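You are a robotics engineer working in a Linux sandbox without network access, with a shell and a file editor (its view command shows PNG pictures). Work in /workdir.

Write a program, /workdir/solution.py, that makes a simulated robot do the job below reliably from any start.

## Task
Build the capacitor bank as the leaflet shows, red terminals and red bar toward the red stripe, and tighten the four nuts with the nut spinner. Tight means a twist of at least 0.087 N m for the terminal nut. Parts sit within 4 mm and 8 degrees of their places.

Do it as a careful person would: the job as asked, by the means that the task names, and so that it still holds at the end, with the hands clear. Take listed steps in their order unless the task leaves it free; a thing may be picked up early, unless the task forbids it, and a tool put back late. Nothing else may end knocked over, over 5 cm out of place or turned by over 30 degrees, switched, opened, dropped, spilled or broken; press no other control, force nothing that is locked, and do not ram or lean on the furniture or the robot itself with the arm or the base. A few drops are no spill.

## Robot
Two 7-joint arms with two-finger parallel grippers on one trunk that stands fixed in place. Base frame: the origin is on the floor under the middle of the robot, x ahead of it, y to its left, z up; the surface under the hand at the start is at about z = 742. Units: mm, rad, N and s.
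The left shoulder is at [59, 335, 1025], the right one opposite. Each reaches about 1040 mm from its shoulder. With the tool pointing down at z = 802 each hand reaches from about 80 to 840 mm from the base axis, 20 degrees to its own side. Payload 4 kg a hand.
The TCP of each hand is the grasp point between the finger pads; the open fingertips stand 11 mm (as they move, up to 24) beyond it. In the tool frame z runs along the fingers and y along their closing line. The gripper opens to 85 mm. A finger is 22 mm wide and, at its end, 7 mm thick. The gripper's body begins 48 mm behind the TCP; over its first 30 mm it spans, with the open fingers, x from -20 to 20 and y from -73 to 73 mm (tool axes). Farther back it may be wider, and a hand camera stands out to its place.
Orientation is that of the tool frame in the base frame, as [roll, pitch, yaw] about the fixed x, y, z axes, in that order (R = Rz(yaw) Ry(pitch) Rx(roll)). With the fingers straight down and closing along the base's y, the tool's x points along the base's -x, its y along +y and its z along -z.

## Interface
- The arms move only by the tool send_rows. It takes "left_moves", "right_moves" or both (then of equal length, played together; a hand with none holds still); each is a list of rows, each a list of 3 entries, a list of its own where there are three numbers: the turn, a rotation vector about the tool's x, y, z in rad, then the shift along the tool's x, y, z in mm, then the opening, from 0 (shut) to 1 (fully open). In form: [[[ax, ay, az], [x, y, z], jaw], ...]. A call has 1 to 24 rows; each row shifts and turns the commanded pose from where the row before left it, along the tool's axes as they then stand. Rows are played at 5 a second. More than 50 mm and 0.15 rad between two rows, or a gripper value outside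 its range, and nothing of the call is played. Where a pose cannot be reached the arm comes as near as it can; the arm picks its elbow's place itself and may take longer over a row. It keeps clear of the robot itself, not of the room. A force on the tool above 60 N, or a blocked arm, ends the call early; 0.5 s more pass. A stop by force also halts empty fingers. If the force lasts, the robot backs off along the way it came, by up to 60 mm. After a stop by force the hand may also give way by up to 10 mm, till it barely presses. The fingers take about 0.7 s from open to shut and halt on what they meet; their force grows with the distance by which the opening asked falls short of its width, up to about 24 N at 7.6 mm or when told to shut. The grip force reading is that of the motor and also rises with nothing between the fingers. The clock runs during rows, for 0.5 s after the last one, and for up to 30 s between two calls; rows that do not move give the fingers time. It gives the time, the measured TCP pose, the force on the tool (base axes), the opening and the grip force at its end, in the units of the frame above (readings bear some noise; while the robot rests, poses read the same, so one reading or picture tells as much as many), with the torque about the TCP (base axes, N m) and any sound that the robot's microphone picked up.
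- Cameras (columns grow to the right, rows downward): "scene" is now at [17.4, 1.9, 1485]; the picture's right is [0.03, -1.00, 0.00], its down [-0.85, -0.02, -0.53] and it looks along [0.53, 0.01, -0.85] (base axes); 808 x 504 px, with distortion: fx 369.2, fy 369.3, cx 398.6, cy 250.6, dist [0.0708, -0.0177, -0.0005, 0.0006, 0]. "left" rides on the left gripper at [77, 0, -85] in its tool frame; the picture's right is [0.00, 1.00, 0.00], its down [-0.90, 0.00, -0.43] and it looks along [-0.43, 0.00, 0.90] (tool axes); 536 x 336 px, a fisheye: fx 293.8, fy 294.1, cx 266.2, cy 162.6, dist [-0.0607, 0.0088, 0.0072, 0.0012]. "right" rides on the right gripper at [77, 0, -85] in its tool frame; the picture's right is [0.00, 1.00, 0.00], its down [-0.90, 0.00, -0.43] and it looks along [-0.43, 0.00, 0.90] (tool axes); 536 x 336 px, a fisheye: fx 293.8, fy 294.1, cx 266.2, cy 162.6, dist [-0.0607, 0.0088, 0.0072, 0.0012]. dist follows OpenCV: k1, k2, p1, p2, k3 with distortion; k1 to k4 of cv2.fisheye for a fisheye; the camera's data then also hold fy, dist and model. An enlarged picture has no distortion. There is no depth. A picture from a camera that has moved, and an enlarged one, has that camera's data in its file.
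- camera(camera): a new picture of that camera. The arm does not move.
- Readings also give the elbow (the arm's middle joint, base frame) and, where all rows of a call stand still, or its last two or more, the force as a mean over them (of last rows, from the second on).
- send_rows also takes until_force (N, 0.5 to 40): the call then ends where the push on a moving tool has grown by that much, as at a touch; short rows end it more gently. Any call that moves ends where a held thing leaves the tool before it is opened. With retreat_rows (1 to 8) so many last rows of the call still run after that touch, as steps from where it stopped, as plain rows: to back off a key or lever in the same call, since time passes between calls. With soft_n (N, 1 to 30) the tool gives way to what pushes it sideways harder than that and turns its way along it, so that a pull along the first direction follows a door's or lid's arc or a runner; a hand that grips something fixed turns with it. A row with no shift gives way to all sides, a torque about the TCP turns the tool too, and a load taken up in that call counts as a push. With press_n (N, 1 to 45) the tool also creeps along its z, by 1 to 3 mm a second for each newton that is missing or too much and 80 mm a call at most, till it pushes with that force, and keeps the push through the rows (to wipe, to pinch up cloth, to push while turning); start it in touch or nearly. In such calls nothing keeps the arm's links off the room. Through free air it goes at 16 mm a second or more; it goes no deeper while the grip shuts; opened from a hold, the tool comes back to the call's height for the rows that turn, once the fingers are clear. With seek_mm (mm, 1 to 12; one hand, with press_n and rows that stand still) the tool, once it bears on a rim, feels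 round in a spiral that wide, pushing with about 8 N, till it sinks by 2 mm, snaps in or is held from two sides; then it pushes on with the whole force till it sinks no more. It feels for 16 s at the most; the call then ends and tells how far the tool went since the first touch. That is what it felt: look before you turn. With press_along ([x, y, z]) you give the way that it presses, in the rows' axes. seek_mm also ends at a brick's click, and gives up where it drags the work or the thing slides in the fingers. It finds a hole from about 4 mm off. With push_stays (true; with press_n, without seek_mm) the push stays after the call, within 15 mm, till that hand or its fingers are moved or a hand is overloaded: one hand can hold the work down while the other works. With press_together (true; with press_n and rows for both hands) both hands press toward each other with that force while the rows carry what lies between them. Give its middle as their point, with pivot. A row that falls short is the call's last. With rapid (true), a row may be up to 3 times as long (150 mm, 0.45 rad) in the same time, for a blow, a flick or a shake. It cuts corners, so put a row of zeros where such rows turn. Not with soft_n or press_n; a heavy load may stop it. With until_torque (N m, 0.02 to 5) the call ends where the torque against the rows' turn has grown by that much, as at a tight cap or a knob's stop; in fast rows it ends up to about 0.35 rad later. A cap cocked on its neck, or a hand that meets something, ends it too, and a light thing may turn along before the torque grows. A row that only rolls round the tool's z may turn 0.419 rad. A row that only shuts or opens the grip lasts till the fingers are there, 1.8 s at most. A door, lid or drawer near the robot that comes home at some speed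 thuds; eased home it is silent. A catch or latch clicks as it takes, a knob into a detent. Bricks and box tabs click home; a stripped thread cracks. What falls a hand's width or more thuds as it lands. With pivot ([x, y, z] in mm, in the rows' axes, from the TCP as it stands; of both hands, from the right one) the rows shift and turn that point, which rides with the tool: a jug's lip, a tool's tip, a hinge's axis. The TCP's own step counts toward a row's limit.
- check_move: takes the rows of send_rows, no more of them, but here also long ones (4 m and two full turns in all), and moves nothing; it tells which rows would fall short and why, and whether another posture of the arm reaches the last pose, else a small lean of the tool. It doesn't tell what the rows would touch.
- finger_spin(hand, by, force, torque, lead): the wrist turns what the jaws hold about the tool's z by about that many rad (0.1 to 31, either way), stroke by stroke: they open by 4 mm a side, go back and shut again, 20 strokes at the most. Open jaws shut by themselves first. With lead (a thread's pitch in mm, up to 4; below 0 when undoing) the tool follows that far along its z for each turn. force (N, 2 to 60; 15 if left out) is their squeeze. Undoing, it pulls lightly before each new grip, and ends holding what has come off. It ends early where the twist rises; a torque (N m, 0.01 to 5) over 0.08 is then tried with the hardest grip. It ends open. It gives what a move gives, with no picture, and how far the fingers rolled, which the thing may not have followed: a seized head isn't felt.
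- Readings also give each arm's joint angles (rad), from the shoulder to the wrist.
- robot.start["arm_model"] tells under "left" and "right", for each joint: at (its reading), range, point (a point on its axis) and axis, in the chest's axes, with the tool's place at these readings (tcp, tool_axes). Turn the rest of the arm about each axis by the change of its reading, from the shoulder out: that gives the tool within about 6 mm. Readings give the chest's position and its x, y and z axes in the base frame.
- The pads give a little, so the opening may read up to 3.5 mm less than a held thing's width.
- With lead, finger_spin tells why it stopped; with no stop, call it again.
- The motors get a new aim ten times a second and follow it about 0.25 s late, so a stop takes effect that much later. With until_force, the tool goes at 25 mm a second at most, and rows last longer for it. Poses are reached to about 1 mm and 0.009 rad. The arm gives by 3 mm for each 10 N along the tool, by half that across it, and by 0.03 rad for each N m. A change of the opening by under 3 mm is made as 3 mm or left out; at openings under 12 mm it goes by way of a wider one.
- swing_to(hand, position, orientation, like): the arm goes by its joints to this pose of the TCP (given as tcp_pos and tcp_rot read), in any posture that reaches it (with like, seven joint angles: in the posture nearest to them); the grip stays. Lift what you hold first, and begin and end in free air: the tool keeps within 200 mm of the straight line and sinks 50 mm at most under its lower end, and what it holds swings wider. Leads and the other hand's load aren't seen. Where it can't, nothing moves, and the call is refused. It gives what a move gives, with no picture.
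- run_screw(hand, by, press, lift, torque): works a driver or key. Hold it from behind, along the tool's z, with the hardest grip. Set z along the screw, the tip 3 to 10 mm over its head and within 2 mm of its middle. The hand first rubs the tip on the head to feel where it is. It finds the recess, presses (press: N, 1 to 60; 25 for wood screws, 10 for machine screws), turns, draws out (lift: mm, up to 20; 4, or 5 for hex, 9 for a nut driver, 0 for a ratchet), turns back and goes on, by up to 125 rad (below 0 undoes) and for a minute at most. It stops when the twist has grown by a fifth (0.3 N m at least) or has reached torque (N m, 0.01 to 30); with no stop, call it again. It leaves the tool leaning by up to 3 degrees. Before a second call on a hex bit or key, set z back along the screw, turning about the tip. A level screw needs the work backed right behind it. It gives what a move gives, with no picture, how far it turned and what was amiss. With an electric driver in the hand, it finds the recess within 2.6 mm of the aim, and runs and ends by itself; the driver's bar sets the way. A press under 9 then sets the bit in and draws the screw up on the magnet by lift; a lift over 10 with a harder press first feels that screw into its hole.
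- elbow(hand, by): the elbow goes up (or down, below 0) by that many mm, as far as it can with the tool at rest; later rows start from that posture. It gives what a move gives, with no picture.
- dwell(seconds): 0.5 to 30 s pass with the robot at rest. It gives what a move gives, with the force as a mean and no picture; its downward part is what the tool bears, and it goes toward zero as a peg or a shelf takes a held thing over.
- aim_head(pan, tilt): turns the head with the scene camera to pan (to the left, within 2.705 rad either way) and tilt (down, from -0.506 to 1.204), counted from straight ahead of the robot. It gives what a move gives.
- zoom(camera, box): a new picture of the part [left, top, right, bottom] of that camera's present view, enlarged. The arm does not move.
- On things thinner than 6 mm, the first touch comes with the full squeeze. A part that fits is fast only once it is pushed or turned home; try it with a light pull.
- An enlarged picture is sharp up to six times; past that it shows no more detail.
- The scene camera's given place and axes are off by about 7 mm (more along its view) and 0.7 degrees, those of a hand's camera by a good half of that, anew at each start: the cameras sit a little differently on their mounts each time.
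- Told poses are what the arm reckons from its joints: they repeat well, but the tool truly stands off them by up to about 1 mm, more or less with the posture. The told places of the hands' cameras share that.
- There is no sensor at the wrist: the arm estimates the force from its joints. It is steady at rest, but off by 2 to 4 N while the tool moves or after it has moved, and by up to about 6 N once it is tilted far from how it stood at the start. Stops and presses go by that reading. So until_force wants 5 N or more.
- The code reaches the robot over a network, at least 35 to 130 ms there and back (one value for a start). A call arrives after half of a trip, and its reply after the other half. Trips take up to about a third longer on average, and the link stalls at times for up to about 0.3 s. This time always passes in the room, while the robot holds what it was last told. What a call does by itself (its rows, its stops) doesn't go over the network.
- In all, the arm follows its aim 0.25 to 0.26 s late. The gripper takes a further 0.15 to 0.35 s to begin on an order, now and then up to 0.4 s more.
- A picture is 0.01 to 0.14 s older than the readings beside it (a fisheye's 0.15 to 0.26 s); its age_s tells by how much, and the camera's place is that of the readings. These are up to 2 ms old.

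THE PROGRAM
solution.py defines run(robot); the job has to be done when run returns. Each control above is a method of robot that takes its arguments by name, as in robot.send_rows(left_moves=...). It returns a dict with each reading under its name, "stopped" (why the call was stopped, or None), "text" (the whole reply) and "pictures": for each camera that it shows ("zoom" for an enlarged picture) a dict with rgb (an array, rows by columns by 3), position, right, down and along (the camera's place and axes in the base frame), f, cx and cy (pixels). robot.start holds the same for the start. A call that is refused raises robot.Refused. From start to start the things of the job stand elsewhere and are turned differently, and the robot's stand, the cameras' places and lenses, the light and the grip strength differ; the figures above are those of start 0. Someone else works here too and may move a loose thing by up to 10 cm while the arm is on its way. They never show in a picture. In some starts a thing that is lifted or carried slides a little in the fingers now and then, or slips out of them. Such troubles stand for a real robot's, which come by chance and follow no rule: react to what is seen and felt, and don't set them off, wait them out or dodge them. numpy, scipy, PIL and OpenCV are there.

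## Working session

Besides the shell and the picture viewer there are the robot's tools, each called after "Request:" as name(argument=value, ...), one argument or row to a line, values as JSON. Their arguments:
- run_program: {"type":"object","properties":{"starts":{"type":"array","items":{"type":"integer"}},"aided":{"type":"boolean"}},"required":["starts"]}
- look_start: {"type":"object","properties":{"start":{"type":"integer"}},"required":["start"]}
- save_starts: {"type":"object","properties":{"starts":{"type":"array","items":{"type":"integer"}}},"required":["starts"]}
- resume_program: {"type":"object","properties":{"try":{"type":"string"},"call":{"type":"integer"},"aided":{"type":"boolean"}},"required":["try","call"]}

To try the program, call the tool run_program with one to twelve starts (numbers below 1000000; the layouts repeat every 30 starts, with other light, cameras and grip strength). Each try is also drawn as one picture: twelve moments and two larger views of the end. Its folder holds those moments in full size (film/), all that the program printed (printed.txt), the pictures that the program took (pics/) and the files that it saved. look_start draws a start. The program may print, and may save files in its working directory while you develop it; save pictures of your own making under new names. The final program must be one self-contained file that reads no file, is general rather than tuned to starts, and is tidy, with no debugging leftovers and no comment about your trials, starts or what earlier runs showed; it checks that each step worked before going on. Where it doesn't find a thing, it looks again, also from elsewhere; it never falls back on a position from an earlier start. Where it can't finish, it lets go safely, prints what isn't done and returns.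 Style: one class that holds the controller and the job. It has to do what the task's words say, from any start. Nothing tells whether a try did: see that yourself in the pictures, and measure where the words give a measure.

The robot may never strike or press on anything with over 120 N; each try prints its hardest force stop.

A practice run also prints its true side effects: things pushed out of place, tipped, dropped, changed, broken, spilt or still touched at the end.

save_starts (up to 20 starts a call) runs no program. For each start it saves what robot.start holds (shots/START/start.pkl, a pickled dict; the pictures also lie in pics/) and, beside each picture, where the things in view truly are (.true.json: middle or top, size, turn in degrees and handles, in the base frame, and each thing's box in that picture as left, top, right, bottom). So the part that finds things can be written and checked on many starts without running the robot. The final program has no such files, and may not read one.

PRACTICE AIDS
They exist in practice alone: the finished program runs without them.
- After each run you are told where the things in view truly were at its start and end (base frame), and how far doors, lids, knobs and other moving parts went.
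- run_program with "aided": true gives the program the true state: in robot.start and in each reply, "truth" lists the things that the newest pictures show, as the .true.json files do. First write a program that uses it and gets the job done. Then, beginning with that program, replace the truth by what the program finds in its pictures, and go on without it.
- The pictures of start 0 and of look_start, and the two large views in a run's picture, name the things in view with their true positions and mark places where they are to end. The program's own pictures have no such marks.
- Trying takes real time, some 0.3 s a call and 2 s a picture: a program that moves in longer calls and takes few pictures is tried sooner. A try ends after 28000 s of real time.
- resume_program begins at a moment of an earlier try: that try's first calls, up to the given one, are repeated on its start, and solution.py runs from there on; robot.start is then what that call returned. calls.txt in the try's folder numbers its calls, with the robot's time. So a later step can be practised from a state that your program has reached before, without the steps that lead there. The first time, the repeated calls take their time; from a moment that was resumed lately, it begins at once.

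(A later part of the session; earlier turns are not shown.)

```bash
cd /workdir && sed -n 420,830p solution.py
```

```text
PATCHES = {
    "plate": [("grey", np.vstack([grid([-69, 69], [-25, -8, 8, 25], [5]), grid([-55, -25, 0, 25, 55], [36], [5])]), 1),
              ("reddish", grid(np.arange(-45, 46, 10), [-36.5], [5]), 1),
              ("mat", contour(0, 0, 80, 47, 2, 2, 18)[0], 1)],
    "capacitor": [("reddish", circle(0, 0, 22.3, 80, 9)[0], 1),
                  ("dark", np.vstack([grid([-14, 14], [-3, 3, 9], [80]), grid([-9, 9], [2], [80])]), 1),
                  ("red", circle(0, -11, 7.8, 80, 4)[0], 0.7),
                  ("not mat", grid([0], [0], [35, 45, 55]), 0.5),
                  ("mat", circle(0, 0, 33, 45, 12)[0], 0.7)],
    "barrier": [("light", np.vstack([grid([-42, -19, 0, 19, 42], [-19, -9, 9, 19], [3]), grid([-31, 31], [-20, 20], [3])]), 1.5),
                ("not light", grid([-33, -29, 29, 33], [-11, 11], [2]), 1),
                ("mat", contour(0, 0, 50, 27, 2, 1, 12)[0], 1)],
    "red bar": bar_patches("red"),
    "blue bar": bar_patches("blue"),
    "holder": [("tan", grid([-76, -52, -42, -32, -10, 0, 10, 32, 42, 52, 76], [-13, 13], [8]), 2),
               ("mat", contour(0, 0, 85, 24, 2, 4, 16)[0], 1)],
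    "nut": [("grey", circle(0, 0, 4.2, 5, 2)[0], 1), ("ground", circle(0, 0, 9.5, 3, 3)[0], 2)],
    "spinner": [("yellow", grid([-90, -84], [-8, 8], [17]), 1),
                ("dark", grid([-65, -52, -39, -26], [-9, 0, 9], [17]), 1),
                ("yellow", grid([-5, 3], [-7, 0, 7], [17]), 1),
                ("not mat", grid(np.arange(25, 130, 10), [0], [12]), 1),
                ("mat", grid(np.arange(25, 100, 12), [-8, 8], [12]), 1)],
    "leaflet": [("light", np.vstack([on_leaflet(np.arange(-195, 196, 30), [8]), on_leaflet([-204, 204], [30, 60, 90])]), 2),
                ("not light", on_leaflet([-45, -15, 15, 90, 135, 180], [55]), 1),
                ("mat", grid(np.arange(-195, 196, 30), [-8], [0]), 1),
                ("not light", on_leaflet([-218, 218], [10, 25, 40]), 0.4)],
    "fallen capacitor": [("reddish", np.vstack([grid([-36, -12, 12, 36], [-22, 22], [32]), grid([-36, -12, 12, 36], [-10, 10], [47])]), 2),
                         ("not mat", grid([46, 50], [-12, -8, -4, 0, 4, 8, 12], [25]), 0.4),
                         ("mat", grid([-47], [-12, 0, 12], [25]), 0.7),
                         ("mat", np.vstack([grid([-30, 0, 30], [-29, 29], [25]), grid([47], [-21, 21], [25])]), 1)],
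    "fallen barrier": [("light", on_fallen_barrier([-43, -20, 0, 20, 43], [-20, 0, 20]), 2),
                       ("not light", on_fallen_barrier([-34, -28, 28, 34], [-11, 11]), 1),
                       ("not light", np.vstack([on_fallen_barrier([-49, 49], [-20, 0, 20]), on_fallen_barrier([-35, 0, 35], [-27, 27])]), 2)],
    "fallen red bar": fallen_bar_patches("red"),
    "fallen blue bar": fallen_bar_patches("blue"),
    "fallen nut": [("grey", grid([-1.2, 1.2], [-1.2, 1.2], [10]), 1), ("ground", circle(0, 0, 8.5, 5, 3)[0], 2)],
}


def project(view, points):
    seen = place(inv(view["camera"]), points)
    return seen[..., :2] / np.maximum(seen[..., 2:], 1.0) * view["f"] + view["centre"]


def sample(image, pixels, border=cv2.BORDER_REPLICATE):
    return cv2.remap(image, pixels.astype(np.float32), None, cv2.INTER_LINEAR, borderMode=border, borderValue=0.2)


def rise_between(before, after, middle):
    """How many mm the things round middle have risen from one picture to the next."""
    points = middle + grid(range(-25, 26), range(-25, 26), [0])[None]
    seen = sample(before["smooth"], project(before, points))
    return np.argmin([abs(sample(after["smooth"], project(after, points + (0, 0, rise))) - seen).mean() for rise in range(14)])


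def search(view, kind, low, high, height, count=1, cell=2.0):
    """The places between the corners low and high where a thing of that kind, lying at that height, fits the picture best.

    Returns pairs of a score from 0 to 1 and a frame, the best first.
    """
    patches = PATCHES[kind]
    pad = int(max(norm(points[:, :2], axis=1).max() for _, points, _ in patches) / cell) + 2
    xs, ys = (start + cell * np.arange(-pad, (end - start) // cell + pad) for start, end in zip(low, high))
    rows, columns = len(xs) - 2 * pad, len(ys) - 2 * pad
    plane = np.stack(np.meshgrid(xs, ys, [height], indexing="ij"), axis=-1)[:, :, 0]
    layers = {(colour, z): sample(view["maps"][colour], project(view, plane + (0, 0, z)), cv2.BORDER_CONSTANT)
              for colour, points, _ in patches for z in set(points[:, 2])}
    yaws = np.arange(-120, -59, 2) if kind == "leaflet" else [0] if "nut" in kind else np.arange(-180, 180, 4)
    best, best_yaw = np.zeros((rows, columns)), np.zeros((rows, columns))
    for yaw in np.radians(yaws):
        total = 0
        for colour, points, weight in patches:
            cells = np.rint(place(flat(0, 0, 0, yaw), points)[:, :2] / cell).astype(int) + pad
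            found = sum(layers[colour, z][i:i + rows, j:j + columns] for (i, j), z in zip(cells, points[:, 2]))
            total = total + weight * np.log(0.02 + found / len(points))
        score = np.exp(total / sum(weight for _, _, weight in patches))
        best_yaw[score > best] = yaw
        best = np.maximum(best, score)
    places = []
    for _ in range(count):
        i, j = np.unravel_index(best.argmax(), best.shape)
        places.append((best[i, j], flat(xs[i + pad], ys[j + pad], height, best_yaw[i, j]) @ lying(kind)))
        best[np.hypot(*np.ogrid[-i:rows - i, -j:columns - j]) * cell < min(35, 1.3 * radius_of(kind))] = 0
    return places


# The things' edges, by which they are measured

def level_edge(outline, inside, outside="any", keep=slice(None)):
    """An edge to look for: its points, their tangents and outward normals, and the colours on its two sides."""
    points, normals = outline[0][keep], outline[1][keep]
    return points, np.cross((0, 0, 1), normals), normals, inside, outside


def facing(outline, eye):
    return np.sum((eye - outline[0]) * outline[1], axis=1) > 0


def far_edge(outline, eye, inside, outside="any"):
    return level_edge(outline, inside, outside, ~facing(outline, eye))


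def slab_edge(outline, thickness, eye, inside, outside="any", keep=slice(None)):
    """The border of a flat piece: the foot of the sides that face the eye, and the top of the others."""
    points = outline[0] + np.outer(~facing(outline, eye), (0, 0, thickness))
    return level_edge((points, outline[1]), inside, outside, keep)


def hole(outline):
    return outline[0], -outline[1]


def flanks(centres, axis, radius, eye, inside, outside="any"):
    """The two side lines of a round rod as the eye sees them."""
    toward = np.cross(axis, np.cross(eye - centres, axis))
    distance = norm(toward, axis=1, keepdims=True)
    toward, cosine = toward / distance, np.minimum(np.reshape(radius, (-1, 1)) / distance, 1)
    normals = [cosine * toward + side * np.sqrt(1 - cosine ** 2) * np.cross(axis, toward) for side in (-1, 1)]
    points = np.vstack([centres + np.reshape(radius, (-1, 1)) * normal for normal in normals])
    return points, np.tile(axis, (len(points), 1)).astype(float), np.vstack(normals), inside, outside


def hexagon(z):
    turns = [flat(0, 0, z, side * np.pi / 3) for side in range(6)]
    points = np.vstack([place(turn, grid([5], np.linspace(-2, 2, 5), [0])) for turn in turns])
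    return points, np.repeat([turn[:3, 0] for turn in turns], 5, axis=0)


def spinner_edges(eye):
    """The spinner's edges. From afar, its bright steel mirrors the mat at the rims and looks thinner."""
    from_behind = eye[0] < -100
    shaft, socket = (3.3, 7.25) if norm(eye[1:]) < 125 else (2.9, 6.5)
    rods = [(np.arange(-8, 4, 2.0), [12.3, 12.5, 12.8, 13.0, 13.2, 13.1], "yellow"),
            (np.arange(40 if from_behind else 16, 105, 4.0), shaft, "any"), (np.arange(114, 134, 1.5), socket, "any")]
    bands = [(-14.5, 12, -1, 0.7, "yellow", "dark"), (SPINNER_TIP[0] - 0.3, socket - 0.15, 1, 0.2, "any", "any")]
    if from_behind:
        bands += [(105.7, shaft, 1, 0.3, "any", "any"), (112.3, socket, 1, -0.8, "any", "any")]
    else:
        rods += [(np.arange(-80, -40, 2.0), np.linspace(16.4, 16.0, 20), "dark")]
        bands += [(-79, 16.3, 1, 0.7, "yellow", "dark")]
    found = [flanks(grid(stations, [0], [0]), (1, 0, 0), radius, eye, colour) for stations, radius, colour in rods]
    for x, radius, way, least_facing, inside, outside in bands:
        points, normals = (place(frame(turn=(0, np.pi / 2, 0)), part) for part in circle(0, 0, radius, 0, radius / 8))
        keep = normals[:, 1:] @ eye[1:] / norm(eye[1:]) > least_facing
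        outward = np.tile((way, 0.0, 0.0), (keep.sum(), 1))
        found.append((points[keep] + (x, 0, 0), np.cross((1, 0, 0), normals[keep]), outward, inside, outside))
    return found


def edges(kind, eye):
    """The edges by which a thing is measured, as seen from eye; all in the thing's own frame."""
    if kind == "plate":
        found = [slab_edge(contour(0, 0, 74.3, 41.3, 1, 0.3, 4), 4.6, eye, "not mat", "mat"),
                 level_edge(contour(0, -36.5, 50, 3.4, 0, PLATE_TOP, 4), "reddish", "grey")]
        for x in RINGS:
            found += [far_edge(circle(x, 0, 30, 28.2, 4), eye, "dark"), far_edge(hole(circle(x, 0, 25.6, 27.3, 4)), eye, "dark")]
        return found
    if kind == "capacitor":
        found = [far_edge(circle(0, 0, 24.8, 78, 3), eye, "reddish"),
                 level_edge(hole(circle(0, 0, 19.6, 79.8, 3)), "reddish", "dark"),
                 level_edge(circle(0, ROWS[0], 9.1, 80.3, 1.5), "red")]
        return found + [far_edge(circle(0, y, 5.9, COLLAR_TOP - 0.5, 1.5), eye, "grey") for y in ROWS]
    if kind == "barrier":
        return [slab_edge(contour(0, 0, 46, 23, 3, 0, 3), 2.5, eye, "light")] + [
            slab_edge(hole(contour(x, y, 7.5, 6.3, 6.3, 0)), 2.5, eye, "light") for x in RINGS for y in ROWS]
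    if kind in BARS:
        outline = contour(0, 0, 41, 7, 2, 0, 1.5)
        return [slab_edge(outline, BAR_THICKNESS, eye, "tan", keep=abs(outline[0][:, 0]) > 22),
                level_edge(contour(0, -5.2, 8.5, 1.25, 0, 26.6, 1.2), "tan")] + [
            slab_edge(hole(contour(x, 0, 4.5, 3.5, 3.5, 0, 1.5)), BAR_THICKNESS, eye, "tan") for x in RINGS]
    if kind == "holder":
        return [slab_edge(contour(0, 0, 80, 18, 1, 0, 4), 7.5, eye, "tan")]
    if kind == "nut":
        return [level_edge(hexagon(NUT_HEIGHT), "grey")]
    if kind == "stud":
        return [level_edge(circle(0, 0, radius, z, 0.5), "any") for radius, z in ((2, 0), (3, -1))]
    return spinner_edges(eye)


def edges_in_view(view, kind, pose, blockers):
    """Yields those points of each edge that nothing hides, with what it takes to probe across them.

    That is: the points, the step across the edge that moves them by one pixel, their pixels, the edge's normals
    in the picture, the mm per pixel, and the colours inside and outside.
    """
    eye = view["camera"][:3, 3]
    steps = np.r_[1.5:30:1.5, 30:220:3]
    for points, tangents, normals, inside, outside in edges(kind, place(inv(pose), eye)):
        spots = place(pose, points)
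        distance = norm(eye - spots, axis=1, keepdims=True)
        rays = spots[:, None] + steps[:, None] * ((eye - spots) / distance)[:, None]
        pixels = project(view, spots)
        clear = ((pixels > 4) & (pixels < np.array(view["rgb"].shape[1::-1]) - 5)).all(axis=1)
        for other, solids in [(pose, SOLIDS[kind][1:])] + list(blockers) + view["gripper"]:
            clear &= (clearance(rays, other, solids) > np.minimum(0.12 * steps - 0.3, 1.2)).all(axis=1)
        if clear.any():
            along, out = (20 * (project(view, place(pose, points + 0.05 * way)) - pixels) for way in (tangents, normals))
            across = along[:, ::-1] * (1, -1) / norm(along, axis=1, keepdims=True)
            gain = np.sum(across * out, axis=1, keepdims=True)
            columns = points, normals / np.maximum(abs(gain), 0.2), pixels, across * np.sign(gain), distance / view["f"]
            yield *(column[clear] for column in columns), inside, outside


def edge_merit(view, near, far, inside, outside):
    """The colour's step between two sets of pixels, and how well those between two others fit an edge's colours."""
    step = sample(view["smooth"], near[1]) - sample(view["smooth"], near[0])
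    strength = norm(step - 0.5 * step.mean(axis=2, keepdims=True), axis=2)
    within, beyond, other = (sample(view["maps"][colour], pixels) for colour, pixels in zip((inside, inside, outside), (*far, far[1])))
    return strength, np.minimum(strength / 0.15, 1 + 0.3 * strength) * (0.15 + within) * (1.15 - beyond) * (0.5 + other)


def find_edges(view, kind, pose, span, blockers):
    """Looks up to span mm to both sides of the thing's edges.

    Returns, for each edge point in plain view: the point, the pixel where the edge was found,
    the edge's normal in mm per pixel, and how clear the edge was (0 to 1).
    """
    results = [(np.zeros((0, 3)), np.zeros((0, 2)), np.zeros((0, 2)), np.zeros(0))]
    for points, _, pixels, across, scale, inside, outside in edges_in_view(view, kind, pose, blockers):
        limit = int(np.ceil(2 * max(span / scale.mean(), 2)))
        offsets = np.arange(-limit, limit + 1) / 2
        probes = [pixels[:, None] + (offsets + shift)[:, None] * across[:, None] for shift in (-1, 1, -3, 3)]
        strength, merit = edge_merit(view, probes[:2], probes[2:], inside, outside)
        merit *= (strength >= np.roll(strength, 1, axis=1)) & (strength >= np.roll(strength, -1, axis=1))
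        best = (merit * np.exp(-0.7 * (2 * offsets / limit) ** 2))[:, 1:-1].argmax(axis=1) + 1
        each = np.arange(len(best))
        before, at, after = (strength[each, best + shift] for shift in (-1, 0, 1))
        offset = offsets[best] + 0.25 * np.clip((before - after) / np.minimum(before - 2 * at + after, -1e-6), -2, 2)
        results.append((points, pixels + offset[:, None] * across, across * scale, ramp(merit[each, best], 0.04, 0.3)))
    return tuple(np.concatenate(column) for column in zip(*results))


def scan(views, kind, guess, spread, axes, blockers):
    """Tries many poses within twice spread of guess; returns, in units of spread, the one that lies best on the edges."""
    seen = [(view, edge) for view in views for edge in edges_in_view(view, kind, guess, blockers)]
    random = np.random.default_rng(0)
    trials = random.uniform(-2, 2, (3000, 6)) * (spread > 0)
    for scatter in (0.25, 0.1, 0.04):
        poses = axes @ frame(*np.hsplit(trials * spread, 2)) @ inv(axes) @ guess
        total = np.zeros(len(trials))
        for view, (points, pixel_step, _, _, scale, inside, outside) in seen:
            probes = [project(view, (points + way * pixel_step) @ poses[:, :3, :3].transpose(0, 2, 1) + poses[:, None, :3, 3])
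                      for way in np.array([-1, 1]) * max(1.5, (0.3 + 1.5 * scatter) / scale.mean())]
            total += edge_merit(view, probes, probes, inside, outside)[1].sum(axis=1)
        best = trials[np.argsort(-total * (1 - 0.01 * np.sum(trials ** 2, axis=1)))[:25]]
        trials = np.repeat(best, 40, axis=0) + scatter * random.normal(size=(1000, 6)) * (spread > 0)
    return best[0]


def fit(views, kind, guess, spread, axes, blockers=(), start=(0,) * 6, spans=(2.5, 1.5, 1, 0.7), camera_spread=(0,) * 6):
    """Fits a thing's edges to the pictures, beginning at start (in units of spread).

    spread tells how far off guess may be, along and about axes, and camera_spread the same for the camera's mount.
    Returns the pose, the share of its edges that agree, and the mount's change.
    """
    spread = np.r_[spread, camera_spread]
    free = np.flatnonzero(spread)

    def moved(values):
        change = np.zeros(12)
        change[free] = values * spread[free]
        mount = frame(change[6:9], change[9:])
        pose = axes @ frame(change[:3], change[3:6]) @ inv(axes) @ guess
        return pose, [dict(view, camera=view["camera"] @ mount) for view in views], mount

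    def misses(values):
        pose, shifted, _ = moved(values)
        return np.concatenate([np.sum((project(view, place(pose, points)) - pixels) * normals, axis=1)
                               for view, (points, pixels, normals, _) in zip(shifted, found)])

    values = np.r_[start, np.zeros(6)][free]
    for span in spans:
        pose, shifted, _ = moved(values)
        found = [find_edges(view, kind, pose, span, blockers) for view in shifted]
        clarity = np.concatenate([columns[3] for columns in found])
        if len(clarity) < 12:
            return guess, 0.0, np.eye(4)
        for tolerance in np.array([0.6, 0.4, 0.25, 0.25]) * span:
            miss = misses(values)
            slopes = np.column_stack([(misses(values + 1e-4 * unit) - miss) / 1e-4 for unit in np.eye(len(free))])
            weights = clarity / (1 + (miss / tolerance) ** 2) ** 2 * 2000 * len(views) / len(miss)
            values -= np.linalg.solve(slopes.T * weights @ slopes + np.eye(len(free)), slopes.T * weights @ miss + values)
    pose, _, mount = moved(values)
    pixel_size = np.concatenate([norm(columns[2], axis=1) for columns in found])
    return pose, np.mean((clarity > 0.3) & (abs(misses(values)) < np.maximum(0.45, 1.7 * pixel_size))), mount


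def locate(views, kind, guess, spread, wide_spread, axes, blockers=()):
    """A thing's pose and the share of its edges that agree: within spread of guess or, if that fits poorly, wide_spread."""
    pose, agreement, _ = fit(views, kind, guess, spread, axes, blockers)
    if agreement < 0.85:
        start = scan(views, kind, guess, np.array(wide_spread), axes, blockers)
        other, other_agreement, _ = fit(views, kind, guess, wide_spread, axes, blockers, start, (1.5, 1, 0.7))
        if other_agreement > agreement + 0.04:
            return other, other_agreement
    return pose, agreement


class Builder:
    """Controls both arms and does the job. A step that goes wrong raises RuntimeError and is begun afresh."""

    def __init__(self, robot):
        self.robot, self.readings, self.lens = robot, robot.start, robot.start["pictures"]
        self.opening = dict.fromkeys(HANDS, FULL_OPENING)
        self.level = dict.fromkeys(HANDS, TABLE)
        self.correction, self.gain = {}, {}
        self.things, self.held = {}, {}
        self.fallen, self.mounted, self.tight = set(), [], []
        self.misses, self.turned, self.idle_twists = Counter(), Counter(), {hand: [] for hand in HANDS}
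        self.overview = self.spinner_home = None

    # Arms

    def call(self, control, **arguments):
        """Uses one of the robot's controls, and notices when a held thing has slipped out."""
        self.readings = getattr(self.robot, control)(**arguments)
        stopped = self.readings["stopped"]
        for hand, hold in list(self.held.items()):
            if self.width(hand) < 0.6 * hold.width or f"({hand} hand): the held thing left" in (stopped or ""):
                self.release(hand, 10)
                raise RuntimeError(f"the {hold.name} has slipped out of the {hand} hand")
        return stopped

    def tool(self, hand):
        turn = Rotation.from_euler("xyz", self.readings[hand + "_tcp_rot"]).as_rotvec()
        return frame(self.readings[hand + "_tcp_pos"], turn)

    def width(self, hand):
        return self.readings[hand + "_width"]

    def play(self, hand, poses, **options):
        """Sends the hand through these poses and tells why it was stopped, if it was."""
        rows = []
        for before, after in zip([self.tool(hand)] + poses, poses):
            step = inv(before) @ after
            only_rolls = norm(step[:3, 3]) < 1.2 and norm(turn_of(step)[:2]) < 0.004
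            parts = [before] + between(before, after, 45, 0.4 if only_rolls else 0.14)
            for step in (inv(first) @ second for first, second in zip(parts, parts[1:])):
                rows.append([turn_of(step).tolist(), step[:3, 3].tolist(), self.opening[hand] / FULL_OPENING])
        for first in range(0, len(rows), 24):
            stopped = self.call("send_rows", **{hand + "_moves": rows[first:first + 24]}, **options)
            if stopped:
                return stopped
        return None

    def follow(self, hand, poses):
        """Plays poses through free air; the hand has to arrive."""
        stopped = self.play(hand, poses)
        miss = inv(poses[-1]) @ self.tool(hand)
        if stopped or norm(miss[:3, 3]) > 10 or norm(turn_of(miss)) > 0.05:
            raise RuntimeError(f"the {hand} hand did not arrive ({stopped or 'out of reach'})")

    def move(self, hand, goal, step=40.0):
        self.follow(hand, between(self.tool(hand), goal, step, 0.13))

    def settle(self, hand, goal):
        """Moves to goal and corrects what the arm misses sideways."""
        for _ in range(4):
            self.move(hand, goal, 25)
            if apart(self.tool(hand), goal) < 0.5:
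                return

    def approach(self, hand, goal, force=8.0, step=4.0):
        """Goes gently to goal, or until it touches something, and tells how many mm short it ended."""
        self.play(hand, between(self.tool(hand), goal, step, 0.13), until_force=force)
        return (inv(self.tool(hand)) @ goal)[2, 3]

    def grip(self, hand, opening):
        """Drives the fingers to that opening and returns the one that they reach."""
        self.opening[hand] = float(min(opening, FULL_OPENING))
        self.play(hand, [self.tool(hand)] * 3)
        return self.width(hand)

    def swing(self, hand, goal):
        """Goes by the joints to a downward pose, with the elbow straight up."""
        _, direction, lean, bend = posture(hand, goal)
        joints = [-SIDE[hand] * direction, lean, 0, bend, 0, np.pi - lean - bend, -SIDE[hand] * roll_of(hand, goal)]
        orientation = Rotation.from_matrix(goal[:3, :3]).as_euler("xyz")
        stopped = self.call("swing_to", hand=hand, position=goal[:3, 3].tolist(), orientation=orientation.tolist(),
                            like=[float(angle) for angle in joints])
        if stopped:
            raise RuntimeError(f"the {hand} arm was stopped ({stopped})")

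    def cruise(self, hand):
        """The height at which the hand, and what hangs from it, passes over everything on the table."""
        if hand not in self.held:
            return CRUISE
        hold = self.held[hand]
        hanging = place(hold.frame, solid_points(SOLIDS[self.kind(hold.name)]))[:, 2].max()
        return max(CRUISE, TABLE + hanging + (172 if self.drives(hand) else 135))

    def travel(self, hand, goal):
        """Takes the hand, pointing down, over everything on the table to the place above goal."""
        start, end = self.tool(hand)[:3, 3], goal[:3, 3]
        roll = np.clip(roll_of(hand, self.tool(hand)), -MOST_ROLL, MOST_ROLL)
        corners = [start] + [np.r_[point[:2], max(point[2], self.cruise(hand))] for point in (start, end)]
        poses = []
        for first, last in zip(corners, corners[1:]):
            count = int(np.ceil(norm(last - first) / 32))
            poses += [above(hand, point, point[2], roll) for point in np.linspace(first, last, count + 1)[1:]]
        if poses:
            self.follow(hand, poses)
        self.swing(hand, above(hand, end, corners[-1][2], np.clip(roll_of(hand, goal), -2.9, 2.9)))

    def park(self, hand):
        """Takes the hand up and aside, out of the way of the head's camera and of the other arm."""
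        direction = 0.0 if hand == "left" else -0.4
        x, y = SHOULDER[hand][:2] + 345 * np.array([np.cos(direction), np.sin(direction)])
        if norm(self.tool(hand)[:3, 3] - (x, y, PARKED)) > 20:
            self.travel(hand, downward(x, y, PARKED, direction + SIDE[hand] * np.pi / 2))
```

```bash
cd /workdir && sed -n 830,1250p solution.py
```

```text
    def use(self, hand):
        self.park(other_hand(hand))

    def hover(self, hand, position, back=0.0):
        """Takes the hand over position; that many mm back from it, its camera looks down more steeply."""
        self.use(hand)
        roll = 0.0 if back else np.clip(roll_of(hand, self.tool(hand)), -2.5, 2.5)
        self.travel(hand, above(hand, position, CRUISE, roll) @ frame((-back, 0, 0)))

    # Pictures

    def zoom(self, camera, box):
        """An enlarged picture with its camera's frame. A hand's camera is placed from the TCP, which reads truer."""
        picture = self.robot.zoom(camera=camera, box=[float(edge) for edge in box])["pictures"]["zoom"]
        axes = np.column_stack([picture["right"], picture["down"], picture["along"]])
        pose = frame(picture["position"], Rotation.from_matrix(axes).as_rotvec())
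        if camera in HANDS:
            pose[:3, 3] = self.tool(camera)[:3, 3] + pose[:3, :3] @ MOUNT[:3, :3].T @ MOUNT[:3, 3]
        rgb = self.balanced(camera, picture["rgb"].astype(np.float32))
        return {"rgb": rgb, "smooth": cv2.GaussianBlur(rgb, (0, 0), 0.8), "maps": colour_maps(rgb), "f": picture["f"],
                "centre": (picture["cx"], picture["cy"]), "camera": pose @ self.correction.get(camera, np.eye(4)),
                "gripper": [(self.tool(hand), gripper_solids(self.width(hand))[5 * (hand == camera):]) for hand in HANDS]}

    def balanced(self, camera, rgb):
        """The picture without its colour cast, judged by the mat where enough of it shows."""
        red, green, blue = cv2.split(rgb)
        mat = (red < 0.7 * green) & (abs(blue - 1.05 * green) < 0.2 * green) & (green > 30)
        if mat.mean() > 0.15 or camera not in self.gain:
            self.gain[camera] = MAT / np.median(rgb[mat] if mat.any() else rgb.reshape(-1, 3), axis=0)
        return rgb * self.gain[camera]

    def look(self, hand, point, radius):
        """An enlarged picture of the hand's camera that holds everything within radius of point."""
        self.call("dwell", seconds=0.5)
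        lens = self.lens[hand]
        seen = place(inv(self.tool(hand) @ MOUNT @ self.correction.get(hand, np.eye(4))), point)
        angle = np.arctan2(norm(seen[:2]), seen[2])
        bent = angle * (1 + lens["dist"][0] * angle ** 2)
        middle = seen[:2] / max(norm(seen[:2]), 1e-6) * bent * lens["f"] + (lens["cx"], lens["cy"])
        size = np.array(lens["rgb"].shape[1::-1])
        half = np.clip(lens["f"] * np.arctan2(radius, norm(seen)), 55, 0.45 * size.min())
        middle = np.clip(middle, half, size - half)
        return self.zoom(hand, np.r_[middle - half, middle + half])

    # Finding things

    def kind(self, name):
        return "fallen " * (name in self.fallen) + kind_of(name)

    def obstacles(self, *but):
        return [(pose, SOLIDS[self.kind(name)]) for name, pose in self.things.items() if name not in but]

    def vacant(self, pose, *but):
        """Whether none of the noted things stands in that place or reaches over it."""
        points = pose[:3, 3] + grid([0], [0], [3, 13])
        return all((clearance(points, *obstacle) > (2, 5)).all() for obstacle in self.obstacles(*but))

    def note(self, name, pose):
        """Notes where a thing stands. What is mounted goes with the plate, and a twin cannot be in the same place."""
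        for other in list(self.things):
            if name == "plate" and other in self.mounted:
                self.things[other] = pose @ inv(self.things[name]) @ self.things[other]
            elif {name, other} == set(CAPACITORS) and other not in self.mounted and apart(pose, self.things[other]) < 30:
                del self.things[other]
        self.things[name] = pose
        self.fallen.discard(name)

    def glimpses(self, name):
        """The places where the head's last picture shows something like that thing."""
        return [pose for score, pose in search(self.overview, kind_of(name), (200, -460), (860, 400), TABLE, 4) if score > 0.45]

    def survey(self, *but):
        """Looks over the mat with the head's camera and notes roughly where the loose things lie."""
        for hand in HANDS:
            self.park(hand)
        self.call("aim_head", pan=0.0, tilt=1.0)
        lens = self.lens["scene"]
        self.overview = self.zoom("scene", np.tile([lens["cx"], lens["cy"]], 2) + lens["f"] * np.array([-0.62, -0.45, 0.62, 0.33]))
        names = [name for name in LOOSE if name not in list(but) + self.mounted + [hold.name for hold in self.held.values()]]
        for name in names:
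            self.things.pop(name, None)
        for name in names:
            for pose in [pose for pose in self.glimpses(name) if self.vacant(pose)][:1]:
                self.note(name, pose)

    def blockers(self, name, guess):
        """What may hide the named thing, if it is at guess: the bank's other parts and what the hands hold."""
        shift = guess @ inv(self.things[name]) if name == "plate" and self.mounted else np.eye(4)
        return ([(shift @ self.things[other], SOLIDS[kind_of(other)]) for other in self.mounted if other != name]
                + [(self.tool(hand) @ hold.frame, SOLIDS[self.kind(hold.name)]) for hand, hold in self.held.items()])

    def measure(self, hand, name, guesses, view, slack):
        """Looks for a thing's edges within twice slack of each guess and notes the best fit; tells whether there was one."""
        kind = kind_of(name)
        turn = {"stud": 0, "nut": 0.27}.get(kind, slack / radius_of(kind))
        spread = np.array([slack, slack, 0 if hand in self.correction else 6, 0, 0, turn])
        wide_spread = spread + np.array([0, 0, 0, 0.06, 0.06, 0]) * (kind == "nut")
        found, best = None, {"nut": 0.77, "stud": 0.77, "spinner": 0.45}.get(kind, 0.65)
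        for guess in guesses:
            if best < 0.93:
                axes = flat(*guess[:3, 3], yaw_of(guess))
                pose, agreement = locate([view], kind, guess, spread, wide_spread, axes, self.blockers(name, guess))
                if agreement > best:
                    found, best = pose, agreement
        if found is not None:
            self.note(name, found)
        return found is not None

    def inspect(self, hand, name, guess=None):
        """Takes a close picture of a thing, at guess or where it is noted, and measures it."""
        kind, guess = kind_of(name), self.things[name] if guess is None else guess
        return self.measure(hand, name, [guess], self.look(hand, middle_of(kind, guess), radius_of(kind) + 12), 2.5)

    def in_sight(self, view, name, pose):
        """Whether no part of the bank stands between the camera and that place."""
        line = np.linspace(pose[:3, 3], view["camera"][:3, 3], 100)
        return all(clearance(line, *blocker).min() > 0.5 for blocker in self.blockers(name, pose))

    def candidates(self, hand, view, name, kind, position, span):
        """Scores and places, within span of position, that look like a thing of that kind and are not taken; the best first.

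        A nut may lie on the holder as well as on the mat.
        """
        small, found = "nut" in kind, []
        ignored = [name] if small or "fallen" in kind else [other for other in self.things if name == "plate" or other not in self.mounted]
        for height in (0, HOLDER_TOP) if small and "holder" in self.things else (0,):
            for score, pose in search(view, kind, position[:2] - span, position[:2] + span, self.level[hand] + height, 3 + 7 * small, 2 - small):
                rests = not height or clearance(pose[:3, 3], self.things["holder"], SOLIDS["holder"]) < 3
                likely = score > 0.85 and self.in_sight(view, name, pose) if small else score > 0.6
                if likely and rests and self.vacant(pose, *ignored):
                    found.append((score, pose))
        return sorted(found, key=lambda entry: -entry[0])

    def recognise(self, hand, name, view, places):
        """Measures an upright thing at one of these places. By their colours alone, a bar's two ends look alike."""
        turns = (0, np.pi) if name in BARS else (0,)
        return self.measure(hand, name, [pose @ flat(0, 0, 0, turn) for pose in places for turn in turns], view, 4)

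    def examine(self, hand, name, position):
        """Looks closely from above at what may be the named thing, upright or fallen over; tells whether it is."""
        kind = kind_of(name)
        self.hover(hand, position, 40)
        view = self.look(hand, position, 2 * radius_of(kind) + 20)
        upright, fallen = (self.candidates(hand, view, name, each, position, radius_of(kind)) for each in (kind, "fallen " + kind))
        if self.recognise(hand, name, view, [pose for _, pose in upright + fallen * (kind == "nut")]):
            return True
        if fallen and fallen[0][0] > max([0.72] + [score for score, _ in upright]):
            self.note(name, fallen[0][1])
            self.fallen.add(name)
            return True
        return False

    def sight(self, hand, name, position):
        """Looks with the hand's camera for a loose thing at or near position; tells whether it was found."""
        kind = kind_of(name)
        self.hover(hand, position)
        view = self.look(hand, np.r_[position[:2], TABLE], 200)
        doubtful = self.candidates(hand, view, name, kind, position, 125)
        if kind != "nut":
            noted = [self.things[name]] if name in self.things else []
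            if self.recognise(hand, name, view, noted + [pose for _, pose in doubtful]):
                return hand in self.correction or self.calibrate(hand, name)
            doubtful = []
        if "fallen " + kind in PATCHES:
            doubtful += self.candidates(hand, view, name, "fallen " + kind, position, 125)
        return any(self.examine(hand, name, pose[:3, 3]) for _, pose in doubtful[:4])

    def calibrate(self, hand, name):
        """Finds how the hand's camera sits on its mount by looking at one thing from several poses."""
        pose = self.things[name]
        first = np.copysign(1.6, roll_of(hand, self.tool(hand)))
        views = []
        for roll, height, tilts in ((first, 1000, [0]), (0, CRUISE, [0.35, -0.35]), (-first, 890, [0])):
            station = above(hand, pose[:3, 3], height, roll)
            self.travel(hand, station)
            for tilt in tilts:
                self.move(hand, station @ frame(turn=(tilt, 0, 0)))
                views.append(self.look(hand, pose[:3, 3], radius_of(name) + 25))
            self.move(hand, station)
        pose, agreement, change = fit(views, name, pose, (10, 10, 10, 0, 0, 0.05), pose, spans=(14, 10, 7, 4, 2, 1, 0.7, 0.7),
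                                      camera_spread=(5, 5, 5, 0.01, 0.01, 0.01))
        if agreement < 0.8:
            raise RuntimeError(f"the {name} was not seen alike from all sides")
        self.correction[hand], self.level[hand] = change, pose[2, 3]
        self.note(name, pose)
        return True

    @staticmethod
    def nearer_hand(position, hands=HANDS):
        return min(hands, key=lambda hand: bearing(hand, position)[0] - 250 * (hand == "left"))

    def finds_on_peg(self, name):
        """Looks for a nut on the holder's pegs."""
        self.find("holder")
        holder = self.things["holder"]
        hand = min(HANDS, key=lambda each: self.tool(each)[2, 3])
        pegs = np.roll(PEGS, -sum(kind_of(other) == "nut" for other in self.mounted))
        return any(self.inspect(hand, name, holder @ flat(x, 0, PEG_TOP)) for x in pegs)

    def finds_on_bank(self, name):
        """Looks from straight above for a loose nut on the bars, between their studs."""
        plate = self.things["plate"]
        top = flat(*self.things["barrier"][:2, 3], plate[2, 3] + BAR_TOP, yaw_of(plate))
        hand = self.nearer_hand(top[:3, 3])
        self.hover(hand, top[:3, 3], MOUNT[0, 3])
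        view = self.look(hand, top[:3, 3], 60)
        spots = grid(np.arange(-23, 24), np.r_[-14:-6, 7:15], [0])
        greyness = np.max([sample(view["maps"]["grey"] ** 2, project(view, place(top, spots[:, None] + ring))).mean(axis=1)
                           for ring, _ in (circle(0, 0, radius, NUT_HEIGHT, 0.7) for radius in (1.8, 4))], axis=0)
        if greyness.max() > 0.68:
            self.note(name, top @ flat(*spots[greyness.argmax()]))
            self.fallen.add(name)
        return name in self.things

    def seen_near(self, name, poses, hands=HANDS):
        return any(self.sight(self.nearer_hand(pose[:3, 3], hands), name, pose[:3, 3]) for pose in poses)

    def sweep(self, name, hints, last, hands=HANDS):
        """Looks for a thing at the hinted places, and then all over the mat, outward from its last place if it has one."""
        spots = [flat(*spot) for spot in grid(np.arange(280, 701, 140), np.arange(300, -261, -140), [TABLE])]
        middle = last[0] if last else np.mean(spots, axis=0)
        if not self.seen_near(name, hints + sorted(spots, key=lambda spot: apart(spot, middle)), hands):
            raise RuntimeError(f"the {name} is nowhere to be seen")

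    def find_nut(self, name):
        """Locates a loose nut. Before it is sought off the pegs, the spinner is measured, since its steel looks the same."""
        last = [self.things.pop(name)] if name in self.things else []
        if last or not self.finds_on_peg(name):
            self.find("spinner")
            if not (self.seen_near(name, last) or self.finds_on_bank(name) or self.finds_on_peg(name)):
                self.sweep(name, [self.things["holder"], self.things["plate"]], last)

    def find(self, name, hands=HANDS):
        """Locates a loose thing: where it was last seen, else where the head sees it, else anywhere on the mat."""
        last = [self.things[name]] if name in self.things else []
        if name in STUDS:
            self.find_nut(name)
        elif not self.seen_near(name, last, hands):
            if name != "plate":
                self.things.pop(name, None)
            self.survey(name)
            self.sweep(name, self.glimpses(name), last, hands)

    # Handling things

    def room(self, name, tool, opening):
        """How much room the gripper has, in that pose, to all but the named thing and what lies under its fingertips."""
        points = place(tool, solid_points(gripper_solids(opening)))
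        lowest = points[:, 2].min()
        return min([100] + [clearance(points, pose, [solid for solid in solids if pose[2, 3] + solid[5] > lowest]).min()
                            for pose, solids in self.obstacles(name)])

    def plan(self, name, pose, ways):
        """The merit of the best of these ways of taking a thing from that pose, and that way, if any is possible."""
        options = [(-np.inf, None)]
        for hand, grasp, goal in ways:
            taking = pose @ grasp.frame
            ease = min(ease_of(hand, taking), ease_of(hand, goal), 0.6)
            if ease > 0:
                ease = min(ease, self.room(name, taking, grasp.opening) / 15)
            if ease > 0:
                ease = min(ease, self.room(name, taking, max(grasp.width - 3, 0)) / 15, self.room(name, goal, grasp.width + 7) + 2)
            if ease > 0:
                drawbacks = grasp.drawback + 0.2 * self.misses[name, hand, id(grasp)] + 0.2 * (hand == "right")
                options.append((ease - drawbacks - 0.02 * abs(roll_of(hand, taking) - roll_of(hand, goal)), Way(hand, grasp, goal)))
        return max(options, key=lambda option: option[0])

    def free_places(self, name, righted=True):
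        """The freest poses on the bare mat, within reach of both hands, in which the thing can be left."""
        kind = self.kind(name)
        attitude = RIGHTED[kind] if righted and kind in RIGHTED else lying(kind)
        outline = place(attitude, solid_points(SOLIDS[kind])) * (1, 1, 0)
        spots = [spot for spot in grid(np.arange(300, 601, 30), np.arange(-180, 151, 30), [TABLE])
                 if max(bearing(hand, spot)[0] for hand in HANDS) < reach(CRUISE) - 20]
        poses = [flat(*spot, yaw) for spot in spots for yaw in np.arange(8) * np.pi / 4]
        points = np.array([place(pose, outline) for pose in poses])
        room = np.min([clearance(points + (0, 0, 2), *obstacle).min(axis=1) for obstacle in self.obstacles(name)], axis=0)
        freedom = np.minimum(room, 60) * sample(self.overview["maps"]["mat"], project(self.overview, points)).mean(axis=1) ** 4
        return [poses[index] @ attitude for index in np.argsort(-freedom)[:64] if freedom[index] > 3]

    def pick(self, name, way):
        """Takes a thing that has just been found."""
        hand, grasp, _ = way
        over = 40 if name in self.fallen else top_of(kind_of(name)) - place(grasp.frame, (0, 0, fingertip(grasp.width)))[2] + 8
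        self.use(hand)
        self.opening[hand] = grasp.opening
        self.misses[name, hand, id(grasp)] += 1
        self.travel(hand, self.things[name] @ grasp.frame)
        self.move(hand, backed(self.things[name] @ grasp.frame, over + 20))
        if name not in self.fallen and not self.inspect(hand, name):
            raise RuntimeError(f"the {name} is not where it was")
        goal = self.things[name] @ grasp.frame
        self.settle(hand, backed(goal, over))
        if self.approach(hand, goal) > 2:
            raise RuntimeError(f"the fingers met something on their way to the {name}")
        self.settle(hand, goal)
        width = self.grip(hand, 0)
        by_faces = width < NUT_HEIGHT + 0.7 and goal[2, 3] < TABLE + CAN_TOP
        if not grasp.width / 3 < width < grasp.width + 2.7 or (name in STUDS and width < 8.9 and not by_faces):
            raise RuntimeError(f"the fingers did not get hold of the {name}")
        self.misses[name, hand, id(grasp)] -= 1
        if name == "spinner" and self.spinner_home is None:
            self.spinner_home = self.things[name]
        if self.kind(name) == "fallen nut":
            grasp = EDGE_GRASPS[bool(by_faces)]
        del self.things[name]
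        self.held[hand] = Hold(name, inv(grasp.frame), min(width, grasp.width))
        self.move(hand, lifted(self.tool(hand), over + 10), 15)
        self.check_hold(hand)

    def check_hold(self, hand):
        """Measures how the held thing sits in the fingers, and returns its frame in the tool's frame."""
        hold, tool = self.held[hand], self.tool(hand)
        if hold.name in self.fallen:
            return hold.frame
        kind, guess = kind_of(hold.name), tool @ hold.frame
        views = [self.look(hand, middle_of(kind, guess), radius_of(kind) + 12)]
        spreads = (1.0, 0.7, 1.0, 0.005, 0.01, 0.02), (1.5, 0.5, 4, 0.005, 0.01 if kind == "spinner" else 0.06, 0.015)
        if self.drives(hand):
            views.append(self.look(hand, place(guess, (120, 0, 0)), 28))
            spreads = (0.3, 0.5, 0, 0.008, 0.02, 0.004), (1, 0.5, 0, 0.015, 0.04, 0.004)
        pose, agreement = locate(views, kind, guess, *spreads, tool @ frame((0, 0, 12)))
        if agreement > 0.55:
            self.held[hand] = hold._replace(frame=inv(tool) @ pose)
        return self.held[hand].frame

    def release(self, hand, wider):
        """Opens the fingers that much wider than what they held, which is then noted on the table below."""
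        name, held_frame, width = self.held.pop(hand)
        pose = self.tool(hand) @ held_frame
        self.note(name, flat(*pose[:2, 3], self.level[hand], yaw_of(pose)) @ lying(kind_of(name)))
        self.grip(hand, width + wider)

    def let_go(self, hand, wider):
        self.release(hand, wider)
        self.move(hand, backed(self.tool(hand), 45), 15)

    def put_down(self, hand, pose):
        """Sets the held thing on the mat in that pose."""
        self.travel(hand, pose @ inv(self.held[hand].frame))
        self.move(hand, lifted(pose @ inv(self.held[hand].frame), 30))
        goal = pose @ inv(self.check_hold(hand))
        self.move(hand, lifted(goal, 8), 15)
        self.approach(hand, lifted(goal, -6), 6, 2)
        self.let_go(hand, 14)

    def lay_aside(self, hand):
        """Sets what the hand holds on a part of the mat that the last survey shows to be free."""
        name, held_frame, width = self.held[hand]

        def ease(pose):
            return min(ease_of(hand, pose @ inv(held_frame)), self.room(name, pose @ inv(held_frame), width + 14) / 15)

        places = [pose for pose in self.free_places(name) if ease(pose) > 0]
        if not places:
            raise RuntimeError(f"there is no room for the {name}")
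        self.put_down(hand, max(places, key=ease))

    def relocate(self, name, ways):
        """Sets a thing that has fallen over, or lies awkwardly, down where one of these ways can begin."""
        self.survey(name, "holder")
        kind = self.kind(name)
        for grasps in (GRASPS, MAKESHIFT_GRASPS):
            rights, options = name in self.fallen and grasps is GRASPS, [(-np.inf, None, None)]
            for pose in self.free_places(name, rights):
                merit, way = self.plan(name, self.things[name], ways_to(kind, [pose], grasps))
                if way and not rights:
                    merit += self.plan(name, pose, ways_to(kind, [pose]) if name in self.fallen else ways)[0]
                options.append((merit, way, pose))
            _, way, pose = max(options, key=lambda option: option[0])
            if way:
                self.pick(name, way)
                return self.put_down(way.hand, pose)
        raise RuntimeError(f"neither hand can get at the {name}")

    def relocate_nut(self, name):
        """Picks up a nut that stands on its edge or lies in a tight spot, and lays it flat on the mat."""
        self.survey(name, "holder")
        for grasps in (GRASPS, MAKESHIFT_GRASPS):
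            way = self.plan(name, self.things[name], ways_to(self.kind(name), [self.things[name]], grasps))[1]
            if way:
                self.pick(name, way)
                return self.lay_aside(way.hand)
        raise RuntimeError(f"neither hand can get at the {name}")

    def take_off_bar(self, name):
        """Lays a nut that has fallen on a bar on the mat. It can only be pinched beside a free stud, so a finger first pushes it there."""
        spot = self.things[name]
        bar = min(BARS, key=lambda each: apart(self.things[each], spot))
        near, far = sorted((nut for nut in STUDS if STUDS[nut][1] == ROWS[BARS.index(bar)]), key=lambda nut: apart(self.stud(nut), spot))
        if near in self.mounted:
            raise RuntimeError(f"the {name} lies on a bar, where the fingers cannot get at it")
        self.survey(name, "holder")
        hand, across = easiest_across(self.things[bar], fingertip(16))
        self.use(hand)
        self.opening[hand] = 16
        self.aim(hand, self.things[bar] @ across, ["barrier", bar])
        seat = self.seats(bar)[0]
        along, aside = (inv(seat) @ spot)[0, 3], (inv(seat) @ self.things[bar])[1, 3]
        end, behind = np.copysign(1, along), np.clip(abs(along) - 19, -12.5 if far in self.mounted else -16, -9)
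        path = [seat @ frame((end * x, aside + y, z)) @ across
                for x, y, z in ((behind, -9, 35), (behind, -9, 15), (behind, -10.9, 15), (behind, -10.9, 4), (5.5, -10.9, 4))]
        self.travel(hand, path[0])
        self.settle(hand, path[0])
        if any(self.approach(hand, pose, step=2) > 2 for pose in path[1:]):
            raise RuntimeError(f"the finger did not get behind the {name}")
        self.move(hand, lifted(self.tool(hand), 35), 10)
        self.things[name] = seat @ flat(22 * end, 0, BAR_THICKNESS)
        grasp = Grasp(frame((7 * end, 0, 2.4)) @ across, 10, 16, 0)
        self.pick(name, Way(hand, grasp, self.things[name] @ grasp.frame))
        self.fallen.discard(name)
        self.lay_aside(hand)

    def fetch(self, name, ways):
        """Gets a thing into a hand for the best of these ways, and returns that way."""
        for _ in range(5):
            self.find(name)
            way = name not in self.fallen and self.plan(name, self.things[name], ways)[1]
            if way:
                self.pick(name, way)
```

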